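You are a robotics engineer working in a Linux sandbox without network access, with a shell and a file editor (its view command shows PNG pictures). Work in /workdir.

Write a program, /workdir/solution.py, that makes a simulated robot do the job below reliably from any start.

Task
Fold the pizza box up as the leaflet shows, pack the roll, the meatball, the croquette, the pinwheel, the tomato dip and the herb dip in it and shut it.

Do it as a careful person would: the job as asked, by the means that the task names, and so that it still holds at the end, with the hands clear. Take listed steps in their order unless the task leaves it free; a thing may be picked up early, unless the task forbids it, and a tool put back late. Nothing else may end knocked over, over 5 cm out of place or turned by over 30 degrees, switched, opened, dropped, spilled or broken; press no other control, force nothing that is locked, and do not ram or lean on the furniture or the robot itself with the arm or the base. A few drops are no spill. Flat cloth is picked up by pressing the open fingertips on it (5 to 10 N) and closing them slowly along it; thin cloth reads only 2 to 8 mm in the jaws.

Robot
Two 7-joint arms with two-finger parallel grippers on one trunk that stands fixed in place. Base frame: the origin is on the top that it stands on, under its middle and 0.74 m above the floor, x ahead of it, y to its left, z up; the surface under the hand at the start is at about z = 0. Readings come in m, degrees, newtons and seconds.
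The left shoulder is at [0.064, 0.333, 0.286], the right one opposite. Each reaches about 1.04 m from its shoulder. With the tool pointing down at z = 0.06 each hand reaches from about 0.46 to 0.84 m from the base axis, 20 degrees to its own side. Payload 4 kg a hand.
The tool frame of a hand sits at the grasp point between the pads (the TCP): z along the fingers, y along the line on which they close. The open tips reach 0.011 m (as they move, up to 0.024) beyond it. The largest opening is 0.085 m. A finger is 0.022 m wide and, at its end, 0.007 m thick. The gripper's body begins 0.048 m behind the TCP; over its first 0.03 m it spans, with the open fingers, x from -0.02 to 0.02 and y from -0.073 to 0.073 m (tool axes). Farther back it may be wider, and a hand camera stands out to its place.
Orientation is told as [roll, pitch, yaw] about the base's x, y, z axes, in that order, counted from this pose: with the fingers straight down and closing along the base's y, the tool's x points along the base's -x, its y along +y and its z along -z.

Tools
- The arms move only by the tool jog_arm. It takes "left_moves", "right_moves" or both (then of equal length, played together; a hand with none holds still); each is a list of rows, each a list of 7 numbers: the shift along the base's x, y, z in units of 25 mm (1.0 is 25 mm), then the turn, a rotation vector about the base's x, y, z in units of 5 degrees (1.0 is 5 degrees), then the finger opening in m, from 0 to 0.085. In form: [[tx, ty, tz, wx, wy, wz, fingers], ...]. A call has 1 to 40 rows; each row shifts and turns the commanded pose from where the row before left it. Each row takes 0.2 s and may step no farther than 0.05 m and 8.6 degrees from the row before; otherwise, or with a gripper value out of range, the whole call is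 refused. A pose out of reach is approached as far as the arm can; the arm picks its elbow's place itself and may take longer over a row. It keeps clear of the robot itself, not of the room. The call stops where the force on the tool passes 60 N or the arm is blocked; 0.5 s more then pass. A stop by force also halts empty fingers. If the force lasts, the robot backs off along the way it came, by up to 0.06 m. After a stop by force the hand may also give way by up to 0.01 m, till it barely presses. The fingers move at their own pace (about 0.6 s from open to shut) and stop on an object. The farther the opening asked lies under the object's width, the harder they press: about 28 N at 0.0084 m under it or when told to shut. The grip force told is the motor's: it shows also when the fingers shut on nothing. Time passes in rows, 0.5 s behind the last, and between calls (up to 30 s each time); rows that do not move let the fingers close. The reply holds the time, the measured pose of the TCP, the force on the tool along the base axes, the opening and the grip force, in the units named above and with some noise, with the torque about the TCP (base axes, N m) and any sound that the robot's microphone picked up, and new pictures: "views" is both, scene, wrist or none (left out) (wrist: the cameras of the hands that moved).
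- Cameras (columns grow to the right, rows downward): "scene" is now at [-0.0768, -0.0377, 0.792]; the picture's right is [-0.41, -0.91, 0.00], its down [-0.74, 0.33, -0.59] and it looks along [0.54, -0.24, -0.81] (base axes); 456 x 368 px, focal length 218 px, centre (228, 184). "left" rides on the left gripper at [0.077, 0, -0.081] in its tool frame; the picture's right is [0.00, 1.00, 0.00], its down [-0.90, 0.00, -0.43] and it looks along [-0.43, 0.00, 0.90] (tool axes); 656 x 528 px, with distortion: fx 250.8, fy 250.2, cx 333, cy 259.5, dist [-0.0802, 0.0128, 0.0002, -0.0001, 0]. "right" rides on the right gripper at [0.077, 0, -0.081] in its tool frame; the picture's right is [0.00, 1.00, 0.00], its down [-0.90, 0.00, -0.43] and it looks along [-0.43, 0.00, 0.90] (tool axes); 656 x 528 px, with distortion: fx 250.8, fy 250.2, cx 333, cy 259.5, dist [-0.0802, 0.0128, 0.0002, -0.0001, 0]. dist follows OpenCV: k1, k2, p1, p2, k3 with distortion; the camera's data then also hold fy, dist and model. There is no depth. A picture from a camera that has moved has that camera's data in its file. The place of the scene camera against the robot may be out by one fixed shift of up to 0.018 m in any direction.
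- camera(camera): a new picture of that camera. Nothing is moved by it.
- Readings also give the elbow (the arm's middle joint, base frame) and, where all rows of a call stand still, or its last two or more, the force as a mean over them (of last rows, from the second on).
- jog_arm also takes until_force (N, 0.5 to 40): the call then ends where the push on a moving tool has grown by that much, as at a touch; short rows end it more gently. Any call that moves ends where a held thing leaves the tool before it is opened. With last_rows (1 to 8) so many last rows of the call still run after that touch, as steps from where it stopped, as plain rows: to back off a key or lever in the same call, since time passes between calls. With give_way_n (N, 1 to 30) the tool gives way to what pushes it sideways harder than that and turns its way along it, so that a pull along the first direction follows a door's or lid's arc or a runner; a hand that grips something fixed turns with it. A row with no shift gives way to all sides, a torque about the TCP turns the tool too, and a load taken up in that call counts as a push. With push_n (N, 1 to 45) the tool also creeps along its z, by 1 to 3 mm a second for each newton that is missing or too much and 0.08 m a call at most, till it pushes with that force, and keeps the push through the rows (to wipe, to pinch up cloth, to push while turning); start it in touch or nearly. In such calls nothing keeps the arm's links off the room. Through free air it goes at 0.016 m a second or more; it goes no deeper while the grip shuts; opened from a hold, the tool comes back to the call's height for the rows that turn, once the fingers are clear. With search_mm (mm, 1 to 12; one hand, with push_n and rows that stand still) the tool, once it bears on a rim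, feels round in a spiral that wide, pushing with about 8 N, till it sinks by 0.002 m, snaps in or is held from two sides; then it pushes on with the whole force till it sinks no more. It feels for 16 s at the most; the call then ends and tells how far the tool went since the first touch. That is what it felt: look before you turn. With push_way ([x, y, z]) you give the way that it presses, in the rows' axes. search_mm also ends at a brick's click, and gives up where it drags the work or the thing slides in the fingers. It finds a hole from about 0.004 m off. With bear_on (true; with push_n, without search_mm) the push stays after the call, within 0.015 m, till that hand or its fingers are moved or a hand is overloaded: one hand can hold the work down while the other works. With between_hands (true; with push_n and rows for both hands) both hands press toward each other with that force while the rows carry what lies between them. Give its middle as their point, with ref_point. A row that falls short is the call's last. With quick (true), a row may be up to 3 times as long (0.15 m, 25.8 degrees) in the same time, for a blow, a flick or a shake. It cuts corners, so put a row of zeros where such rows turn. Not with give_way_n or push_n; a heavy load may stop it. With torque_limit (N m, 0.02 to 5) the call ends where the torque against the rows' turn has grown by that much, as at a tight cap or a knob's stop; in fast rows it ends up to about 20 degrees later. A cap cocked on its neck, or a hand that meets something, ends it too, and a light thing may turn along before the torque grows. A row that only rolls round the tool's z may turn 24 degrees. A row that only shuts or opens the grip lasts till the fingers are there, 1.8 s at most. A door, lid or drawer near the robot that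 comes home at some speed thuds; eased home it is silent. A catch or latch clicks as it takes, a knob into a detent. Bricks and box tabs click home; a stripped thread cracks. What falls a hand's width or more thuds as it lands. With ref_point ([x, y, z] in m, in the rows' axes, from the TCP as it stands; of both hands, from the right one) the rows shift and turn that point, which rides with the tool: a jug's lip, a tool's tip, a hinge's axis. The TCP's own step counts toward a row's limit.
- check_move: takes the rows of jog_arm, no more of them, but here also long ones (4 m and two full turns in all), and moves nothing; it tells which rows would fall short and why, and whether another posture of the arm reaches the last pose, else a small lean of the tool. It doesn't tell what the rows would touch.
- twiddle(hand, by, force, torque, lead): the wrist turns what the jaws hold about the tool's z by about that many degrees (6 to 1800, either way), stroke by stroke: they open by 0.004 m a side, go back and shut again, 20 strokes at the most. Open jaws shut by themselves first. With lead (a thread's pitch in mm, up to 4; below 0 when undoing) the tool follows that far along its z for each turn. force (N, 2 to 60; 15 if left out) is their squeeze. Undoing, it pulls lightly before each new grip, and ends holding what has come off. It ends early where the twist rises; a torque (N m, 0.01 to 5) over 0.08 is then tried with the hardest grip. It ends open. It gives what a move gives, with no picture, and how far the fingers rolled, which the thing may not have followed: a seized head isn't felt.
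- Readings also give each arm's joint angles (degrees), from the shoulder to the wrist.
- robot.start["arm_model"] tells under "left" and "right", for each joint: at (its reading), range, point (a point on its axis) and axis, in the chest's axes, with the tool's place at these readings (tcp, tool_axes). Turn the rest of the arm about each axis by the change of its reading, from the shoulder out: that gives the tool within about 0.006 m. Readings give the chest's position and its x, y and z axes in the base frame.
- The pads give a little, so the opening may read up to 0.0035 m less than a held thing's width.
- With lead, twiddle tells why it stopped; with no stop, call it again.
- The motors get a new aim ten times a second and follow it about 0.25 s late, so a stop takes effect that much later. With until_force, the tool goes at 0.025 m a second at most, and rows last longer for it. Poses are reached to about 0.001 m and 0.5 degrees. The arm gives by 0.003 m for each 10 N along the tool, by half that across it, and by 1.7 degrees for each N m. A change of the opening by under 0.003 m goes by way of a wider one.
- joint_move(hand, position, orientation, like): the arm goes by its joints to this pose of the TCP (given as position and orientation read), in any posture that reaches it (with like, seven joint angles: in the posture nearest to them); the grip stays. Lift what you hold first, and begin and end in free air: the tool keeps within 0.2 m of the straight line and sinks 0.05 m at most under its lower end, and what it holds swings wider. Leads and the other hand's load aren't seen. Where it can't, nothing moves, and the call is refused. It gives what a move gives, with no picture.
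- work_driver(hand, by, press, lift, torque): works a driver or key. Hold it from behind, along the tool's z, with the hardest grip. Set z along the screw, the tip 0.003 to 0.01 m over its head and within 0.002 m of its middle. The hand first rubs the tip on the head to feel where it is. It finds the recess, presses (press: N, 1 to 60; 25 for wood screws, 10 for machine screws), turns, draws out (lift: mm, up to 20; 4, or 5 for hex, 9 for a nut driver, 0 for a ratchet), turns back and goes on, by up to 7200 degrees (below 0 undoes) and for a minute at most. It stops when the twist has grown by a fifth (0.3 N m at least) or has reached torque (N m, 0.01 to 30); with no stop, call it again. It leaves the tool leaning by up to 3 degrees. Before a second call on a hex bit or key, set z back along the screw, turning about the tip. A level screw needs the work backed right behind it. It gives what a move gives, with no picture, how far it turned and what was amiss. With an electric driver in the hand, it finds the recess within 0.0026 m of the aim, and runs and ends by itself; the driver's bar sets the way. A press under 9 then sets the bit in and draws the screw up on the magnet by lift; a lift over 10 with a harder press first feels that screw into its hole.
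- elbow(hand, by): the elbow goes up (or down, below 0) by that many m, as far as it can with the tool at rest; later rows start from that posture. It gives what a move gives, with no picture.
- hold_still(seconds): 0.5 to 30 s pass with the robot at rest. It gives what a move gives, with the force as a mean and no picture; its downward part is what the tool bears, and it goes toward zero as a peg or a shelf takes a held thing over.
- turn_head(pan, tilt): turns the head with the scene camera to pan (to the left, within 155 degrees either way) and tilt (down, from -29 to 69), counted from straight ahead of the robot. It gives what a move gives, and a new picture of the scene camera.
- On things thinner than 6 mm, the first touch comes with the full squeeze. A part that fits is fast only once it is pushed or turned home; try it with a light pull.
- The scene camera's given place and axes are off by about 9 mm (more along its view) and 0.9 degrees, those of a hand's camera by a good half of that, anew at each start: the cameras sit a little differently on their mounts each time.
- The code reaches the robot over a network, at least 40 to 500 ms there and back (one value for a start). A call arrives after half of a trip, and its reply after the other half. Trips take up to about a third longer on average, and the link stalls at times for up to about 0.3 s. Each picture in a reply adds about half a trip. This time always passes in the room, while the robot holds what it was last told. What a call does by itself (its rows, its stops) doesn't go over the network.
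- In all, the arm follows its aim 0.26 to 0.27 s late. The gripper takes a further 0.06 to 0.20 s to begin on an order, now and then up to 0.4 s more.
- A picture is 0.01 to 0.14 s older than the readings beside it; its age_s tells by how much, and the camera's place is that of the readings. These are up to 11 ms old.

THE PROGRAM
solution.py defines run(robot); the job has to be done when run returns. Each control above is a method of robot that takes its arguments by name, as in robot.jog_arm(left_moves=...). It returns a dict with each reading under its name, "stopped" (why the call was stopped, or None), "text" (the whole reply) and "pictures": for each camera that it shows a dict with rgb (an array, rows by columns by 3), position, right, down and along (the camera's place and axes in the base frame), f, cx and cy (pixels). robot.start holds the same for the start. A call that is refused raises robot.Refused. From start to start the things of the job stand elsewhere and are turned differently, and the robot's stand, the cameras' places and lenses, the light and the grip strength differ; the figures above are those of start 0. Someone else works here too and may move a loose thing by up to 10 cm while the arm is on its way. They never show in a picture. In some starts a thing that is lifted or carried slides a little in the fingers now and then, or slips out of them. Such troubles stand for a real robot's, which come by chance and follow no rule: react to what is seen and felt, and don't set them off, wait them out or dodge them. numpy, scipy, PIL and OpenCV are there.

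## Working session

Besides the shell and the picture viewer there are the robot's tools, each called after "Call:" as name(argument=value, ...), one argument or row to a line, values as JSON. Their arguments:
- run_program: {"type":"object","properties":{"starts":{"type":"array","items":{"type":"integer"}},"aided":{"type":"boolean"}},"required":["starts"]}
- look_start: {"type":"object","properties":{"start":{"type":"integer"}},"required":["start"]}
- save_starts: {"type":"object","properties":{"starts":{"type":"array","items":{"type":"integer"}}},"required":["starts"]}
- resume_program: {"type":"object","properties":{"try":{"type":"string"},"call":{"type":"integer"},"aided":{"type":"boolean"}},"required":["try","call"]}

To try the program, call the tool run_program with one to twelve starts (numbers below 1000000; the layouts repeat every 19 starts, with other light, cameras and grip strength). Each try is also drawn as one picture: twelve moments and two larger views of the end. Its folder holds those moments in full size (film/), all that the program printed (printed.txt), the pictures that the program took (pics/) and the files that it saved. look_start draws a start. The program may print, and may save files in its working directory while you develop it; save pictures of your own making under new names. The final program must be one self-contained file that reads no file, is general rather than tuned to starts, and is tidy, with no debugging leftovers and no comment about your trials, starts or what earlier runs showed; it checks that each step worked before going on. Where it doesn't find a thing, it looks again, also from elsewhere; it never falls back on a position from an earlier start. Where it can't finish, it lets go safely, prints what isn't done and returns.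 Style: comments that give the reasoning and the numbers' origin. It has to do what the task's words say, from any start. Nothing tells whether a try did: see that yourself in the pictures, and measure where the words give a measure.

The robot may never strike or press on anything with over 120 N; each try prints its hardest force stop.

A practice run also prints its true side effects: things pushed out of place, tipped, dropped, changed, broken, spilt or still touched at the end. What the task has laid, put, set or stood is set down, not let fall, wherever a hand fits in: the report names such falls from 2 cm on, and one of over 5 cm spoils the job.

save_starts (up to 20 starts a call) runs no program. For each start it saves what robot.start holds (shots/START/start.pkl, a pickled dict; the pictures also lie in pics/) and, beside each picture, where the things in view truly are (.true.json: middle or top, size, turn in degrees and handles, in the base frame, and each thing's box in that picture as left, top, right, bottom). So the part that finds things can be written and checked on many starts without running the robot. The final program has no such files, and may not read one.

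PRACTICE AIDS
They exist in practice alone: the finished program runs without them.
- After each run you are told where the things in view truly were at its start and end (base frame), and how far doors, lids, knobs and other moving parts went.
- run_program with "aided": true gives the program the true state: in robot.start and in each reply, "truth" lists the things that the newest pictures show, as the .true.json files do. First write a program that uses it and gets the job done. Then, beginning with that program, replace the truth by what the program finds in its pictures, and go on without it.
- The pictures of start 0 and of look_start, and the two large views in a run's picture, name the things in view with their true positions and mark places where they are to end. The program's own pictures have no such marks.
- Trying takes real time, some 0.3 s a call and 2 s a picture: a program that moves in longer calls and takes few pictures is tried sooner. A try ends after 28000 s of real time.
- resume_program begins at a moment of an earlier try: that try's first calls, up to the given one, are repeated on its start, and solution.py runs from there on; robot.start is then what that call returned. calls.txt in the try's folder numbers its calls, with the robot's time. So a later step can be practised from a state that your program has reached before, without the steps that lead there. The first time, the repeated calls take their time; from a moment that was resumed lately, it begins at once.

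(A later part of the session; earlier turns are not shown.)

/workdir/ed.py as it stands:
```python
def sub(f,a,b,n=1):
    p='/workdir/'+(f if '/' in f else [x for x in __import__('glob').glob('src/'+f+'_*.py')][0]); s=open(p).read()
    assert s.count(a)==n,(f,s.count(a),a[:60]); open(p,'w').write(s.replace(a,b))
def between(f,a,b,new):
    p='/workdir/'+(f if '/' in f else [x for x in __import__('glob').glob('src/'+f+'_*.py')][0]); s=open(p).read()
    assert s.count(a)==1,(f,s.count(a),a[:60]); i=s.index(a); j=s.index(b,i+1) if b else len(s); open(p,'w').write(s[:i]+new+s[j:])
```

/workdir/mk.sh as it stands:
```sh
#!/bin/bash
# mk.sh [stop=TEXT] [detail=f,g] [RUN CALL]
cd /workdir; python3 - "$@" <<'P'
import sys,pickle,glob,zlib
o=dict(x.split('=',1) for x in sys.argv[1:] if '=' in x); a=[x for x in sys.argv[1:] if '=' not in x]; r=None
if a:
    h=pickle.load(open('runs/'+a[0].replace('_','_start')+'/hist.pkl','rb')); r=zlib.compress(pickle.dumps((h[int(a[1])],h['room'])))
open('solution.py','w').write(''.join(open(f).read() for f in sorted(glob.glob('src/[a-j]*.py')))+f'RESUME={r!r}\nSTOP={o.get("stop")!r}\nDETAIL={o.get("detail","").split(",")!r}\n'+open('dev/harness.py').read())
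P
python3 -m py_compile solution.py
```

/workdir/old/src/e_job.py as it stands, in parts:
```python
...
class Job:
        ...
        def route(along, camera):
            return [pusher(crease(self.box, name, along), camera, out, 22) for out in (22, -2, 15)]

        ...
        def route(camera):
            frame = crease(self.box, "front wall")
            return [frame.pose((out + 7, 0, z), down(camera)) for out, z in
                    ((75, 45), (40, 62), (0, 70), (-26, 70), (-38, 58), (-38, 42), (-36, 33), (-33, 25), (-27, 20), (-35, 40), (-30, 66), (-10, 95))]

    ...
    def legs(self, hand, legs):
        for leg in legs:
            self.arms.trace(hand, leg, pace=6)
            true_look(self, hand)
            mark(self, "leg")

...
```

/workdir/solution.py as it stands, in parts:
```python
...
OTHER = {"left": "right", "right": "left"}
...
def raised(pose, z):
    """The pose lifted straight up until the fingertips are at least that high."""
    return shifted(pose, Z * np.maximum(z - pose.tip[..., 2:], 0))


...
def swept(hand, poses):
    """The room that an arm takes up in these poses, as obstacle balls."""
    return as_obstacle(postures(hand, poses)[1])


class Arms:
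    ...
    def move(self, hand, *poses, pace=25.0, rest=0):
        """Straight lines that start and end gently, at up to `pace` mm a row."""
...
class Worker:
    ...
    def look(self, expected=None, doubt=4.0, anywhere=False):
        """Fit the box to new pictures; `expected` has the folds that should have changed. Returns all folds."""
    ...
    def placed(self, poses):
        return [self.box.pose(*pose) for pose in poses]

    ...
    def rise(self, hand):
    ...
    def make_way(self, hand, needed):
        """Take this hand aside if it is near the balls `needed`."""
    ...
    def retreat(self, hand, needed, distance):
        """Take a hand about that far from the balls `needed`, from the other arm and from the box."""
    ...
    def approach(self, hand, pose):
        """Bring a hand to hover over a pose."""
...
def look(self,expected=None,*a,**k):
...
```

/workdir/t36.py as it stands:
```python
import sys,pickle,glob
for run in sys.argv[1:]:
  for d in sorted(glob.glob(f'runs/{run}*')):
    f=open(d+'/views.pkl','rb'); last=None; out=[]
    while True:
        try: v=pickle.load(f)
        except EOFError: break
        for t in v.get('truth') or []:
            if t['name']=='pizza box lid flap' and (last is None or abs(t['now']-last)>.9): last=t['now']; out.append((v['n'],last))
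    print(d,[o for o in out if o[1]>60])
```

Call:
resume_program(
  try="078_start108",
  call=705,
  aided=true,
)

```text
start 108: the program ran to its end; ended at 1778 s after 116 calls; force stops 0; side effects: none; picture: runs/086_start108/film.png
truly, at the start (base frame, m): pizza box middle [0.336, -0.41, 0.002], turned 98.0 degrees; roll middle [0.154, -0.715, 0.019], turned -112.0 degrees; pizza box inside top [0.334, -0.411, 0.003], turned 98.0 degrees; meatball middle [0.223, -0.736, 0.019], turned -112.0 degrees; croquette middle [0.177, -0.639, 0.017], turned -112.0 degrees; pinwheel middle [0.246, -0.66, 0.014], turned -112.0 degrees; tomato dip middle [0.304, -0.141, 0.015], turned -159.0 degrees; herb dip middle [0.024, -0.138, 0.015], turned 136.0 degrees; pizza box leaflet middle [-0.094, -0.658, 0.133], turned 84.0 degrees; baking tray middle [0.2, -0.688, 0.006], turned -17.0 degrees; pizza box right front ear middle [0.416, -0.281, 0.002], turned to 0.0 degrees (shut 90.0, open 0.0); pizza box left lid wing middle [0.163, -0.544, 0.002], turned to 0.0 degrees (shut 90.0, open 0.0); pin wheel middle [0.3, 0.06, 0.006], turned -79.0 degrees; pizza box left back ear middle [0.258, -0.539, 0.002], turned to 0.0 degrees (shut 90.0, open 0.0); pin wheel middle [0.3, 0.15, 0.006], turned -90.0 degrees; pizza box inner wall middle [0.477, -0.39, 0.002], turned to -0.0 degrees (shut 90.0, open 0.0)
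truly, at the end (base frame, m): pizza box inside top [0.368, -0.103, 0.003], turned 133.0 degrees; pizza box wall top middle [0.423, -0.052, 0.042], turned to 88.4 degrees (shut 90.0, open 0.0); pizza box lid middle [0.366, -0.105, 0.038], turned to 92.1 degrees (shut 90.0, open 0.0); pizza box inner wall middle [0.42, -0.054, 0.022], turned to 90.6 degrees (shut 90.0, open 0.0); pizza box lid flap middle [0.416, -0.058, 0.019], turned to 97.1 degrees (shut 90.0, open 0.0); pizza box front wall middle [0.425, -0.049, 0.022], turned to 89.2 degrees (shut 90.0, open 0.0); pizza box right lid wing middle [0.304, -0.036, 0.023], turned to 87.2 degrees (shut 90.0, open 0.0); pizza box left lid wing middle [0.431, -0.171, 0.023], turned to 87.3 degrees (shut 90.0, open 0.0); pizza box right side middle [0.303, -0.032, 0.022], turned to 89.9 degrees (shut 90.0, open 0.0); pizza box left side middle [0.435, -0.172, 0.022], turned to 90.5 degrees (shut 90.0, open 0.0); pizza box back wall middle [0.314, -0.154, 0.022], turned to 90.6 degrees (shut 90.0, open 0.0); pin wheel middle [0.3, 0.06, 0.006], turned -79.0 degrees; pin wheel middle [0.21, 0.06, 0.006], turned -57.0 degrees; pin wheel middle [0.3, 0.15, 0.006], turned -90.0 degrees; pin wheel middle [0.21, 0.15, 0.006], turned -68.0 degrees; pin wheel middle [0.12, 0.06, 0.006], turned -35.0 degrees
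truly, parts that move: pizza box right front ear turns from 90 (shut) to 0 (open) degrees: 0 at the start, 0 to 89.5 on the way, 89.5 at the end; pizza box left lid wing turns from 90 (shut) to 0 (open) degrees: 0 at the start, 0 to 100.7 on the way, 87.3 at the end; pizza box left back ear turns from 90 (shut) to 0 (open) degrees: 0 at the start, 0 to 90.5 on the way, 90.5 at the end; pizza box inner wall turns from 90 (shut) to 0 (open) degrees: -0 at the start, -0 to 90.7 on the way, 90.6 at the end; pizza box right side turns from 90 (shut) to 0 (open) degrees: 90.9 at the start, 89.9 to 90.9 on the way, 89.9 at the end; pizza box wall top turns from 90 (shut) to 0 (open) degrees: 88.3 at the start, 88.3 to 88.4 on the way, 88.4 at the end; pizza box front wall turns from 90 (shut) to 0 (open) degrees: 89.2 at the start, 89.2 to 89.4 on the way, 89.2 at the end; pizza box right back ear turns from 90 (shut) to 0 (open) degrees: 91.5 at the start, 91.5 to 91.5 on the way, 91.5 at the end
Trying again: a move was stopped: stopped in row 9 (left hand): the arm was blocked (hand on the other arm); the commanded pose is now the measured one
```

```bash
cd /workdir && ./lg 086_108 725; python3 t35.py 086; python3 t36.py 086
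```

```text
-#725 1624s tuck_wings H15 r[-84.3 30. 127.2] w85.2 F[1.9 1.2 0.9] 
L#733 (359,-108,133.5) met92/92 err[-0.4 0.7] -0.6 BW=91(91) L=39(38)
-#735 1644s clamp l[117.4 3.1 100.2] w0.1 F[3.3 -0.5 -0.2] r[-70.3 10.4 113.] w85.2 F[-3. 0.6 0.5] 
-#739 1647s clamp l[116.9 2.4 100.3] w0.1 F[4. -1.2 -0.1] r[-69.4 9.7 113.] w85.2 F[-4.4 2. 0.3] 
-#743 1651s clamp l[103.6 1.3 99.2] w0.1 F[8. 0.1 -0.6] r[-54.7 9.5 113.8] w86.8 F[-5.7 0.3 0.] 
 [2.4 -5.9] 1.9 BW=91 L=36 LW=83 RW=98
-#747 1654s clamp l[101.1 1.1 99.] w0.1 F[7.4 -0.1 0.8] r[-53. 9.3 114.] w86.8 F[-6.5 0.1 0.] 
 [-0.1 -5.9] 2.0 BW=91 L=36 LW=94 RW=98
-#751 1658s clamp l[99.9 -8.5 89.8] w0.1 F[3.3 0.4 0.2] r[-52.2 0.3 102.7] w85.1 F[-3.8 -0.5 1.1] 
 [-1.7 -7.9] 1.8 BW=91 L=44 LW=99 RW=98
-#755 1662s clamp l[100.2 -16.7 79.2] w0.1 F[5.1 -0.1 1.4] r[-51.6 -5.9 91.] w85.1 F[-5. -0.3 0.1] 
-#759 1665s clamp l[100.9 -16.6 79.] w0.1 F[3.6 -0.7 0.] r[-52.4 -6.4 90.8] w85.1 F[-3.4 0.1 0.5] 
-#763 1669s clamp l[101. -23.7 69.] w0.1 F[3.5 0.8 0.7] r[-54.1 -10.1 79.9] w85.1 F[-4.2 -0.3 1.] 
-#767 1673s clamp l[101.2 -26.9 60.1] w0.1 F[2.9 1.2 -0.5] r[-54.7 -13.1 70.] w85.1 F[-3.5 -0.2 1.6] 
 [-2.5 -10.3] 0.5 BW=91 L=63 LW=95 RW=91
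-#771 1676s clamp l[101.7 -31.2 52.5] w0.1 F[2.6 1.1 0.2] r[-56. -14.7 62.] w85.1 F[-3.2 -0. 2.1] 
 [-3.1 -11.4] -0.1 BW=91 L=68 LW=94 RW=88
-#775 1680s clamp l[112.1 -31.3 52.4] w0.1 F[0.3 -0.3 -0.2] r[-63.6 -14.2 61.3] w85.1 F[1.3 0.2 2.3] 
 [-3.2 -11.5] -0.0 BW=91 L=68 LW=88 RW=88
L#784 (369,-102,133.4) met98/98/98/98 err[0. 0.6] -0.0 BW=91(91) L=69(68) LBE=81(90) LW=81(88) RBE=85 RW=108(88)
== tuck in the wings at call 784
L#788 (369,-102,133.4) met96/96 err[-0.1 0.3] -0.1 RW=108(88)
-#790 1709s shut_lid l[-0.8 -34.7 121.2] w0.1 F[2.8 -22.4 4.4] 
-#791 1711s shut_lid l[0.1 -42.5 96.6] w0.1 F[0.2 -11. 6.] 
-#792 1713s shut_lid l[-0.4 -45.4 79.6] w0.1 F[2.4 -6.3 6.8] 
-#793 1715s shut_lid l[-0.6 -46.7 73.] w0.1 F[1.8 -5.5 9.5] 
-#794 1717s shut_lid l[0.7 -46.6 57.6] w0.1 F[2.5 -3.9 3.9] 
-#795 1718s shut_lid l[0.6 -47.2 46.8] w0.1 F[1.4 -4.3 4.6] 
-#796 1720s shut_lid l[0.9 -44.7 37.2] w0.1 F[0.6 -0.5 3.1] 
-#797 1725s shut_lid l[8.3 -50.2 57.3] w0.1 F[-0.7 -5. -26.9] 
-#798 1729s lower l[1.6 -46.2 43.7] w0.1 F[0.4 -0.8 -7.3] 
!#799 1732s rise l[29.5 -51.5 61.7] w0.1 F[-0.1 0.5 -2.9] stopped in row 9 (left hand): the arm was blocked (hand on the other arm); the commanded pose is now the measured one
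FAILED #799 press the lid shut : a move was stopped: stopped in row 9 (left hand): the arm was blocked (hand on the other arm); the commanded pose is now the measured one
!#800 1735s rise l[33.8 -55.4 128.1] w0.1 F[3. -2. -26.] the left wrist leant on something, up to 12 N
L#803 (368,-104,133.5) met98/86 err[-1. 0.7] 0.1 L=87(92) RW=108(87)
PLAN 0s (368,-104,133) 1
L#807 (367,-104,133.7) met97/92
-#809 1754s shut_lid l[-3.5 -35.8 121.7] w0.1 F[4.4 -22.2 4.4] 
-#810 1756s shut_lid l[-3.8 -42.9 99.] w0.1 F[2.4 -12.3 10.3] 
-#811 1758s shut_lid l[-3.2 -46.2 83.4] w0.1 F[5.1 -8.4 10.9] 
-#812 1760s shut_lid l[-1.1 -47.6 68.3] w0.1 F[2.5 -7.1 3.9] 
-#813 1761s shut_lid l[-1.7 -47.8 58.4] w0.1 F[3.6 -7. 5.] 
-#815 1765s shut_lid l[-0.7 -45.2 37.1] w0.1 F[2.7 -1.5 5.8] 
-#816 1770s shut_lid l[1.5 -49.3 65.9] w0.1 F[0.2 -3.1 -20.9] 
-#818 1776s rise l[1.9 -48.5 66.2] w0.1 F[-0.3 -2.2 -20.2] 
L#821 (368,-104,133.5) met96/96/96/97 L=88
== press the lid shut at call 821
DONE
END 1776s cpu 7 mem 147
086_start108 corner r -1 du -3 dv -11 rot(corner side forward) -0.1 Fz max 2 Fu max 6  ['err[-0.4  0.7] -0.6'] [' L=39(38)']
runs/086_start108 [(710, 97.5)]
```

```bash
cd /workdir && grep -n "def shut_lid" -A70 src/j_job.py
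```

```text
271:    def shut_lid(self, step):
272-        hand, route, _ = self.take_up(step)
273-        self.approach(hand, self.box.pose(*route.legs[0][0]))
274-        self.look()
275-        nudge, press = map(self.placed, route.legs)
276-        self.arms.move(hand, *nudge, raised(nudge[-1], self.hover), pace=12)
277-        for pose in press:
278-            self.arms.trace(hand, [pose], pace=6)
279-            if norm(self.arms.force(hand)) > 25:
280-                raise Failed("the lid is blocked")
281-        # From above, a lid that has sprung up a little looks shut. A shut one lies under the walls' tops.
282-        self.arms.move(hand, raised(pose, HOVER), rest=15)
283-        sprung = self.lower(hand, raised(pose, 44), 3, 2)
284-        self.finish(step, hand, lid=76)
285-        if sprung:
286-            raise Failed("the lid does not stay shut")
287-
288-    def clear_way(self, stations):
289-        """Set aside the dips that stand where the box or the hands need to be, or from where no hand can pack them."""
290-        card = np.vstack([box.at(place[:2], place[2]).points() for box, way, _ in stations for place in way[::-3]])
291-        taken = np.ones(COARSE.shape, bool)
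292-        taken[tuple(np.round(COARSE.index(card)).astype(int).T)] = False
293-        # The fingers work up to 50 beside the card.
294-        away = ndimage.distance_transform_edt(taken, COARSE.cell) - 50
295-        last = stations[-1][0].folded({"back wall": 43, "lid": 10, "flap": 96})
296-        points, self.hover = COARSE.points().reshape(-1, 3), 90
297-        folded = len(stations) == 1 and stations[0][2][0].action == "pack"
298-        for name in [name for name in DIPS if name not in self.packed]:
299-            present = look_up(away, COARSE.index(self.things[name].origin[None]))[0]
300-            handy = best_margin(self.arms, self.packing(name, box=last), last, None) > 2
301-            if handy and (folded or present > 35):
302-                continue
303-            room = np.min([away.ravel(), self.room.space(points) - 10, self.room.inside(self.room.table, points) - 20]
304-                          + [norm(points - ball[:3]) - ball[3] - 10 for ball in self.thing_balls(name)]
305-                          + [norm(points - foot[:3]) - foot[3] - 70 for foot in BODY[BODY[:, 2] == 0]], 0)
306-            order = np.argsort(norm(points - self.things[name].origin) / 60 - np.minimum(room, 45))
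307-            parkings = self.parkings(name, points[order[room[order] > max(present * handy, 22)]], last)
308-            for _, hand, grip, goal in sorted(parkings, key=lambda parking: parking[0])[:1]:
309-                self.pick_up(name, hand, grip)
310-                self.carry(goal)
311-                self.set_down(goal)
312-
313-    def parkings(self, name, points, last):
314-        """Ways to set a dip down at one of the points, each with the mean height of its way there and on to the box.
315-
316-        The search ends with the first that is low, or with the twelfth.
317-        """
318-        sources, found = self.usable_grips(name), []
319-        while len(points) and len(found) < 12 and not (found and found[-1][0] < 50):
320-            place = Frame(points[0])
321-            able = [(hand, grip) for hand in HANDS for grip in sources[hand]
322-                    if self.grasp(name, hand, grip, place)[1] > 12]
323-            onward = [choice for _, choice in choices(self.arms, self.packing(name, place, last), last, None)
324-                      if choice.margin > 8] if able else []
325-            points = points[norm(points - place.origin) > (80 if onward else 15)]
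326-            if onward:
327-                (hand, grip), (_, packer, route, _) = able[0], onward[0]
328-                goal = self.grasp(name, hand, grip, place)[0]
329-                ways = [self.low_way(hand, name, self.grasp(name, hand, grip)[0], goal, self.box),
330-                        self.low_way(packer, name, self.grasp(name, packer, route.grip, place, last)[0],
331-                                     last.pose(*route.legs[0][0]), last)]
332-                height = np.mean([way.tip[:, 2].mean() if margin > 0 else HIGH for way, margin in ways])
333-                found.append((height, hand, grip, goal))
334-        return found
335-
336-    def let_go(self):
337-        """Put back what is in the hand, let go of the card and draw the hands back."""
338-        arms = self.arms
339-        if arms.load and arms.measured(arms.load[0]).w > KINDS[arms.load[1]].width - 12:
340-            source = arms.load[2]
341-            self.carry(source)
```

```bash
cd /workdir && grep -n "def approach" -B2 -A60 src/i_worker.py; grep -n "def make_way" -A50 src/i_worker.py; grep -n "def swept" -A22 src/*.py
```

```text
159-        arms.travel(hand, [places[k] for k in np.argsort(-merit)[:40]], HOVER, [self.box.balls()])
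160-
161:    def approach(self, hand, pose):
162-        """Bring a hand to hover over a pose."""
163-        arms, goal = self.arms, raised(pose, self.hover)
164-        self.rise(hand)
165-        if self.holder != OTHER[hand]:
166-            self.make_way(OTHER[hand], swept(hand, [pose, goal]))
167-        if abs(arms.told[hand].w - pose.w) > 1:
168-            arms.move(hand, arms.told[hand]._replace(w=pose.w), rest=2)
169-        floor = min(goal.tip[2], arms.told[hand].tip[2])
170-        try:
171-            arms.travel(hand, [goal], floor, [self.box.balls()])
172-        except Blocked:
173-            self.retreat(OTHER[hand], swept(hand, [pose, goal]), 200)
174-            arms.travel(hand, [goal], floor, [self.box.balls()])
175-
176-    def press(self, hand, pose, force):
177-        """Press straight down at the pose with that force.
178-
179-        The arm gives by 1 for each 1 to 4.5 N, and as it does it shoves sideways, where it is softer still.
180-        """
181-        aim = shifted(pose, -force / 4.5 * Z)
182-        for _ in range(8):
183-            self.arms.trace(hand, [aim], pace=4, rest=3)
184-            excess = self.arms.force(hand) - force * Z
185-            if norm(excess) < 1.5 + .07 * force:
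186-                break
187-            aim = shifted(aim, np.clip(excess / vec(2, 2, 2.8), -8, 8))
188-            if norm(aim.tip - pose.tip) > 31:
189-                # Any farther from its aim, the arm would count as blocked.
190-                break
191-        if excess[2] < -.6 * force:
192-            raise Failed("the hand met nothing to press on")
193-
194-    def bear_on(self, hand, local, force):
195-        """Set a hand on the box at a pose in the box's frame, after a last look, and press."""
196-        self.approach(hand, self.box.pose(*local))
197-        self.look()
198-        self.arms.move(hand, shifted(self.box.pose(*local), 4 * Z))
199-        self.press(hand, self.box.pose(*local), force)
200-        self.holder = hand
201-
202-    def follow(self, grips, way):
203-        """The hand and grip that can follow the box farthest along the way, and how many of its places that is."""
204-        best = []
205-        for hand, grip in itertools.product(HANDS, grips):
206-            poses = stack([Frame(place[:2], place[2]).pose(*grip) for place in way])
207-            eases = np.minimum.accumulate(np.minimum(*(self.arms.ease(hand, raised(poses, z), self.thing_balls())
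208-                                                       for z in (0, HOVER))))
209-            count = np.sum(eases > 3)
210-            merit = min(eases[count - 1], AMPLE) - 100 * (1 + grip.R[2, 2]) - norm(grip.tip - vec(0, 60, 0)) / 30
211-            best.append((count, merit, hand, grip))
212-        count, _, hand, grip = max(best, key=lambda entry: entry[:2], default=(0, 0, None, None))
213-        if count < 2:
214-            raise Failed("no hand can move the box")
215-        return hand, grip, count
216-
217-    def free_wall_grips(self):
218-        """The grips on a wall that are clear of the other panels and, if there are any such, of what is packed."""
219-        def clear(grips, avoid, gap):
220-            return [grip for grip in grips
221-                    if gaps(hand_balls(stack(self.placed([grip, raised(grip, HOVER)]))), avoid).min() > gap]
138:    def make_way(self, hand, needed):
139-        """Take this hand aside if it is near the balls `needed`."""
140-        if gaps(self.arms.balls(hand)[:, :3], needed) < 35:
141-            try:
142-                self.retreat(hand, needed, 70)
143-            except Blocked:
144-                self.retreat(OTHER[hand], needed, 200)
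145-                self.retreat(hand, needed, 70)
146-
147-    def retreat(self, hand, needed, distance):
148-        """Take a hand about that far from the balls `needed`, from the other arm and from the box."""
149-        arms = self.arms
150-        self.rise(hand)
151-        needed = np.vstack([needed, arms.balls(OTHER[hand]), self.box.balls()])
152-        places = [Frame(SHOULDER[hand][:2], yaw).pose((r, 0, z), down(camera), arms.told[hand].w)
153-                  for yaw in range(-90, 91, 15) for r in (270, 340, 410, 480) for z in (130, 220, 330)
154-                  for camera in (-120, -60, 0, 60, 120)]
155-        places = [place for place, ease in zip(places, arms.ease(hand, places)) if ease > 15]
156-        joints, balls, _ = postures(hand, places)
157-        merit = np.minimum([gaps(some, needed) for some in balls], distance)
158-        merit -= np.abs(joints - arms.joints(hand)).max(1) / 10
159-        arms.travel(hand, [places[k] for k in np.argsort(-merit)[:40]], HOVER, [self.box.balls()])
160-
161-    def approach(self, hand, pose):
162-        """Bring a hand to hover over a pose."""
163-        arms, goal = self.arms, raised(pose, self.hover)
164-        self.rise(hand)
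165-        if self.holder != OTHER[hand]:
166-            self.make_way(OTHER[hand], swept(hand, [pose, goal]))
167-        if abs(arms.told[hand].w - pose.w) > 1:
168-            arms.move(hand, arms.told[hand]._replace(w=pose.w), rest=2)
169-        floor = min(goal.tip[2], arms.told[hand].tip[2])
170-        try:
171-            arms.travel(hand, [goal], floor, [self.box.balls()])
172-        except Blocked:
173-            self.retreat(OTHER[hand], swept(hand, [pose, goal]), 200)
174-            arms.travel(hand, [goal], floor, [self.box.balls()])
175-
176-    def press(self, hand, pose, force):
177-        """Press straight down at the pose with that force.
178-
179-        The arm gives by 1 for each 1 to 4.5 N, and as it does it shoves sideways, where it is softer still.
180-        """
181-        aim = shifted(pose, -force / 4.5 * Z)
182-        for _ in range(8):
183-            self.arms.trace(hand, [aim], pace=4, rest=3)
184-            excess = self.arms.force(hand) - force * Z
185-            if norm(excess) < 1.5 + .07 * force:
186-                break
187-            aim = shifted(aim, np.clip(excess / vec(2, 2, 2.8), -8, 8))
188-            if norm(aim.tip - pose.tip) > 31:
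src/b_arms.py:86:def swept(hand, poses):
src/b_arms.py-87-    """The room that an arm takes up in these poses, as obstacle balls."""
src/b_arms.py-88-    return as_obstacle(postures(hand, poses)[1])
src/b_arms.py-89-
src/b_arms.py-90-
src/b_arms.py-91-class Arms:
src/b_arms.py-92-    """Moves the two arms and keeps track of the poses that they were told."""
src/b_arms.py-93-
src/b_arms.py-94-    def __init__(self, robot, room):
src/b_arms.py-95-        self.robot = robot
src/b_arms.py-96-        self.room = room
src/b_arms.py-97-        self.reply = robot.start
src/b_arms.py-98-        self.told = {hand: self.measured(hand) for hand in HANDS}
src/b_arms.py-99-        self.unreached = {hand: [] for hand in HANDS}  # Poses near which the arm fell short against expectation.
src/b_arms.py-100-        self.clicks = 0
src/b_arms.py-101-        self.load = None  # While a thing is carried: the hand, the thing's name and the pose where it was taken.
src/b_arms.py-102-
src/b_arms.py-103-    def measured(self, hand):
src/b_arms.py-104-        R = Rotation.from_euler("xyz", self.reply[hand + "_orientation"], degrees=True).as_matrix() @ down(180)
src/b_arms.py-105-        w = self.reply[hand + "_width"] * 1000
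src/b_arms.py-106-        return Pose(np.array(self.reply[hand + "_position"]) * 1000 + R[:, 2] * tip_reach(w), R, w)
src/b_arms.py-107-
src/b_arms.py-108-    def joints(self, hand):
```

```bash
cd /workdir && grep -n "def closing_steps" -A110 src/g_steps.py
```

```text
227:def closing_steps():
228-    # The wings spring out past the walls, so both hands keep them pressed in while the lid comes down.
229-    # Points are (slope, reach, out, drop); at a slope of 180 the lid is shut.
230-    over = [(38, 150, 28, 10), (45, 143, 28, 16), (60, 143, 28, 18), (75, 143, 28, 20), (90, 120, 28), (105, 114, 28),
231-            (120, 108, 28), (130, 106, 28)]
232-    # They grip the wings well under the lid, so they move back along it or they would drag the box forward.
233-    # The open finger goes 3 past square, which makes up for the give of both hands.
234-    clamp = [(130, 106, 28), (130, 106, 13), (130, 106, -3), (138, 104, -3), (145, 102, -2), (151, 100, -1),
235-             (157, 98, 0), (162, 97, 1), (162, 97, 9)]
236-    routes = [Route([on_corner(side, camera, *point) for point in over],
237-                    [on_corner(side, camera, *point) for point in clamp])
238-              for side in (1, -1) for camera in (90, 270)]
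239-    # The other hand first bears on the front wall, and then swings out from under the lid about its wrist.
240-    front_holds = [[hold(u, v + 11 * cosd(lean), z, lean - less, 270)
241-                    for v, z, less in ((-75, 43, 0), (-75, 51, 0), (-120, 83, 8))]
242-                   for u in (-30, 30) for lean in (14, 24)]
243-    squeezes = [[on_wing(side, camera, slope, max(1.2 * out, 0), 112, np.interp(slope, (130, 162), (26, 22)))
244-                 for slope, _, out in clamp]
245-                for side in (1, -1) for camera in (0, 180)]
246-    tuck = Step("tuck in the wings", "tuck_wings", routes, [front_holds, squeezes],
247-                {"back wall": 90, "lid": 70, **dict.fromkeys(WINGS, 87)}, 170)
248-    # A flap that was brushed rests at 85 and would land on the front wall, so it is first pushed 6 inside that wall.
249-    front = BLANK.child((0, 0), 270)
250-    routes = [Route([pusher(front, camera, out, WALL + 4) for out in (88, 64, 88)],
251-                    [pusher(front, camera, -22 - v, z, 0)
252-                     for v, z in (on_lid(slope, 132, 1.5) for slope in (145, 158, 166, 170, 175, 180, 184))])
253-              for camera in (0, 180)]
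254-    return [tuck, Step("press the lid shut", "shut_lid", routes, [], {"lid": 91}, 140)]
255-
256-
257-def grips(name):
258-    """Ways to hold a thing, in a frame at its foot: upright first, and leaning where an arm needs that."""
259-    kind = KINDS[name]
260-    # The fingertips stay over the tray's rim.
261-    return [hold(-6 * sind(lean), 0, 12.5 - kind.foot, lean, 0, camera, kind.width)
262-            for lean, camera in ((0, 0), (18, 0), (18, 180))]
263-
264-
265-def packing_step(name, spot, yaw, usable, source=None):
266-    """`usable` lists for each hand the grips with which it can pick the thing up."""
267-    routes = {hand: [Route([Frame((*spot, CARD), yaw + half).pose(*grip)], grip=grip) for grip in usable[hand]
268-                     for half in (0, 180)] for hand in HANDS}
269-    return Step("pack the " + name, "pack", routes, [], {}, 90, name, source)
270-
271-
272-def folding_steps():
273-    """In the leaflet's order; within a group the order is free."""
274-    return [[side_step(hand) for hand in HANDS], [ear_step(name) for name in EARS],
275-            [straighten_step(hand) for hand in HANDS], *front_steps(), loosening_steps(), *lid_steps(), [wings_step()]]
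276-
277-
```

```bash
cd /workdir && cat > e1.py <<'EOF'
from ed import *
sub('i', '''    def approach(self, hand, pose):
        """Bring a hand to hover over a pose."""
        arms, goal = self.arms, raised(pose, self.hover)
        self.rise(hand)
        if self.holder != OTHER[hand]:
            self.make_way(OTHER[hand], swept(hand, [pose, goal]))
''', '''    def approach(self, hand, pose, *later):
        """Bring a hand to hover over a pose, with the other hand out of its way there and at the later poses."""
        arms, goal = self.arms, raised(pose, self.hover)
        needed = swept(hand, [pose, goal, *later])
        self.rise(hand)
        if self.holder != OTHER[hand]:
            self.make_way(OTHER[hand], needed)
''')
sub('i', '''            self.retreat(OTHER[hand], swept(hand, [pose, goal]), 200)
''', '''            self.retreat(OTHER[hand], needed, 200)
''')
sub('j', '''        self.approach(hand, self.box.pose(*route.legs[0][0]))
        self.look()
        nudge, press = map(self.placed, route.legs)
        self.arms.move(hand, *nudge, raised(nudge[-1], self.hover), pace=12)
        for pose in press:
''', '''        nudge, press = route.legs
        nudge = [*nudge, raised(nudge[-1], self.hover)]
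        self.approach(hand, *self.placed([*nudge, *press]))
        self.look()
        self.arms.move(hand, *self.placed(nudge), pace=12)
        for pose in self.placed(press):
''')
sub('j', 'found[-1][0] < 50)', 'found[-1][0] < 60)')
EOF
python e1.py && grep -n "approach(" src/*.py && ./mk.sh detail=clamp2 078_108 705 && ls -la solution.py
```

```text
src/i_worker.py:35:                self.approach(hand, pose)
src/i_worker.py:37:        self.approach(hand, lookout(hand, *PARKED))
src/i_worker.py:161:    def approach(self, hand, pose, *later):
src/i_worker.py:197:        self.approach(hand, self.box.pose(*local))
src/i_worker.py:246:            self.approach(hand, self.box.pose(*grip))
src/i_worker.py:308:            self.approach(hand, self.grasp(name, hand, grip)[0])
src/i_worker.py:311:                self.approach(hand, self.grasp(name, hand, grip)[0])
src/i_worker.py:376:            self.approach(hand, with_opening(goal, 0))
src/j_job.py:44:        self.approach(hand, self.box.pose(*route.legs[0][0]))
src/j_job.py:134:        self.approach(hand, self.box.pose(*route.legs[1][0]))
src/j_job.py:207:            self.approach(hand, self.box.pose(*leg[0]))
src/j_job.py:275:        self.approach(hand, *self.placed([*nudge, *press]))
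-rw-r--r-- 1 agent agent 188969 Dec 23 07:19 solution.py
```

Call:
resume_program(
  try="078_start108",
  call=705,
  aided=true,
)

```text
start 108: the program ran to its end; ended at 1741 s after 105 calls; force stops 0; side effects: none; picture: runs/087_start108/film.png
truly, at the start (base frame, m): pizza box middle [0.336, -0.41, 0.002], turned 98.0 degrees; roll middle [0.154, -0.715, 0.019], turned -112.0 degrees; pizza box inside top [0.334, -0.411, 0.003], turned 98.0 degrees; meatball middle [0.223, -0.736, 0.019], turned -112.0 degrees; croquette middle [0.177, -0.639, 0.017], turned -112.0 degrees; pinwheel middle [0.246, -0.66, 0.014], turned -112.0 degrees; tomato dip middle [0.304, -0.141, 0.015], turned -159.0 degrees; herb dip middle [0.024, -0.138, 0.015], turned 136.0 degrees; pizza box leaflet middle [-0.094, -0.658, 0.133], turned 84.0 degrees; baking tray middle [0.2, -0.688, 0.006], turned -17.0 degrees; pizza box right front ear middle [0.416, -0.281, 0.002], turned to 0.0 degrees (shut 90.0, open 0.0); pizza box left lid wing middle [0.163, -0.544, 0.002], turned to 0.0 degrees (shut 90.0, open 0.0); pin wheel middle [0.3, 0.06, 0.006], turned -79.0 degrees; pizza box left back ear middle [0.258, -0.539, 0.002], turned to 0.0 degrees (shut 90.0, open 0.0); pin wheel middle [0.3, 0.15, 0.006], turned -90.0 degrees; pizza box inner wall middle [0.477, -0.39, 0.002], turned to -0.0 degrees (shut 90.0, open 0.0)
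truly, at the end (base frame, m): pizza box inside top [0.367, -0.108, 0.003], turned 143.0 degrees; pizza box wall top middle [0.413, -0.048, 0.042], turned to 88.4 degrees (shut 90.0, open 0.0); pizza box lid middle [0.365, -0.11, 0.038], turned to 92.2 degrees (shut 90.0, open 0.0); pizza box inner wall middle [0.411, -0.051, 0.022], turned to 90.6 degrees (shut 90.0, open 0.0); pizza box front wall middle [0.415, -0.045, 0.022], turned to 89.2 degrees (shut 90.0, open 0.0); pizza box lid flap middle [0.407, -0.055, 0.019], turned to 97.1 degrees (shut 90.0, open 0.0); pizza box right lid wing middle [0.293, -0.052, 0.023], turned to 87.3 degrees (shut 90.0, open 0.0); pizza box left lid wing middle [0.44, -0.165, 0.023], turned to 87.2 degrees (shut 90.0, open 0.0); pizza box right side middle [0.292, -0.048, 0.022], turned to 90.1 degrees (shut 90.0, open 0.0); pizza box left side middle [0.445, -0.165, 0.022], turned to 89.9 degrees (shut 90.0, open 0.0); pizza box back wall middle [0.322, -0.167, 0.022], turned to 90.6 degrees (shut 90.0, open 0.0); pin wheel middle [0.3, 0.06, 0.006], turned -79.0 degrees; pin wheel middle [0.21, 0.06, 0.006], turned -57.0 degrees; pin wheel middle [0.3, 0.15, 0.006], turned -90.0 degrees; pin wheel middle [0.21, 0.15, 0.006], turned -68.0 degrees; pin wheel middle [0.12, 0.06, 0.006], turned -35.0 degrees
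truly, parts that move: pizza box right front ear turns from 90 (shut) to 0 (open) degrees: 0 at the start, 0 to 89.5 on the way, 89.5 at the end; pizza box left lid wing turns from 90 (shut) to 0 (open) degrees: 0 at the start, 0 to 92.9 on the way, 87.2 at the end; pizza box left back ear turns from 90 (shut) to 0 (open) degrees: 0 at the start, 0 to 90.4 on the way, 90 at the end; pizza box inner wall turns from 90 (shut) to 0 (open) degrees: -0 at the start, -0 to 90.7 on the way, 90.6 at the end; pizza box right side turns from 90 (shut) to 0 (open) degrees: 90.9 at the start, 90.1 to 90.9 on the way, 90.1 at the end; pizza box wall top turns from 90 (shut) to 0 (open) degrees: 88.3 at the start, 88.3 to 88.4 on the way, 88.4 at the end; pizza box front wall turns from 90 (shut) to 0 (open) degrees: 89.2 at the start, 89.2 to 89.3 on the way, 89.2 at the end; pizza box right back ear turns from 90 (shut) to 0 (open) degrees: 91.5 at the start, 91.5 to 91.5 on the way, 91.5 at the end
```

```bash
cd /workdir && ./lg -s 087 | tail -30; python t35.py 087; ./lg 087_108 725 | tail -45
```

```text
## 087_start108: 3 marks; == press the lid shut at call 810
DONE
END 1739s cpu 6 mem 147
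087_start108 corner r -1 du -6 dv -6 rot(corner side forward) 9.0 Fz max 15 Fu max 13  ['err[-0.5  0.3] -0.3'] [' L=39(38)']
-#725 1625s tuck_wings H16 r[-84. 10.8 111.8] w85.0 F[0.5 1.9 1.2] 
L#732 (359,-108,133.5) met91/91 err[-0.5 0.3] -0.3 BW=90(91) L=39(38)
-#734 1642s clamp l[117. 2.3 99.3] w0.1 F[2.3 -0.6 -1.] r[-70.3 10.6 113.5] w85.0 F[-2.6 0.9 1.8] 
-#738 1645s clamp l[116.5 2. 99.6] w0.1 F[3.6 0. -1.2] r[-68.7 10.5 113.3] w85.0 F[-3.5 0.8 2.3] 
-#742 1649s clamp l[103. 1.5 100.3] w0.1 F[8.7 -1.9 1.] r[-55.2 9.5 114.3] w86.9 F[-7.8 2.2 0.5] 
 [4.2 -9.8] 8.4 BW=90 L=33 LW=75 RW=99
-#746 1652s clamp l[102.5 1.3 99.8] w0.1 F[10.3 -1.1 0.9] r[-54.7 9.5 114.1] w86.9 F[-10.3 0.9 0.8] 
 [3.7 -9.8] 8.1 BW=90 L=33 LW=79 RW=0
-#750 1656s clamp l[102.4 1.2 99.6] w0.1 F[12.4 -2. 0.8] r[-53.9 9.6 114.] w86.4 F[-11. 2.4 2.] 
 [3.5 -9.9] 8.2 BW=90 L=33 LW=85 RW=0
-#754 1659s clamp l[101.1 1.1 98.9] w0.1 F[13.9 -2.8 2.9] r[-53.3 9.8 113.7] w86.0 F[-12.9 2.4 0.3] 
 [2.3 -9.8] 8.1 BW=90 L=34 LW=93 RW=0
-#758 1663s clamp l[102. -9.2 88.] w0.1 F[12.1 -0.9 -0.5] r[-52.1 0.8 104.9] w86.8 F[-12.7 2.6 5.7] 
 [2.1 -8.4] 8.9 BW=91 L=41 LW=92 RW=102
-#762 1666s clamp l[101. -17.1 76.8] w0.1 F[11.1 -1.8 -5.] r[-53.3 -7.9 94.1] w86.8 F[-11.9 0.3 10.3] 
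 [2. -4.7] 11.4 BW=91 L=51 LW=90 RW=103
-#766 1670s clamp l[101. -22.8 67.3] w0.1 F[10.6 0.4 -3.1] r[-53.9 -11. 86.1] w86.8 F[-10.3 -0.2 8.5] 
-#770 1674s clamp l[100.6 -27.8 56.7] w0.1 F[10.3 -0.1 -3.5] r[-54.3 -14.6 76.1] w86.8 F[-8.2 -1.6 10.7] 
-#774 1678s clamp l[102.5 -31.8 49.4] w0.1 F[8.9 -0.3 0.4] r[-54.4 -15.7 68.9] w86.8 F[-5.4 0. 14.9] 
-#778 1681s clamp l[101.8 -31.3 49.4] w0.1 F[8.1 -0.6 0.5] r[-55.6 -16. 67.6] w86.8 F[-4.5 0.4 12.1] 
L#791 (367,-108,142.5) met98/99/99/97 BW=84 L=76 LW=82 RW=103
== tuck in the wings at call 791
L#796 (367,-108,142.4) met95/94 err[-0. 0.4] -0.1 RW=102(88)
-#800 1721s shut_lid l[0.6 -42. 76.7] w0.1 F[-1. 0.2 2.6] 
-#802 1724s shut_lid l[-0.1 -45.9 55.5] w0.1 F[-0. -0.3 3.5] 
-#804 1728s shut_lid l[0. -46.3 37.] w0.1 F[1.7 -0.3 6.6] 
L#810 (367,-108,142.4) met90/89/89/89 BW=90 L=89
== press the lid shut at call 810
DONE
END 1739s cpu 6 mem 147
```

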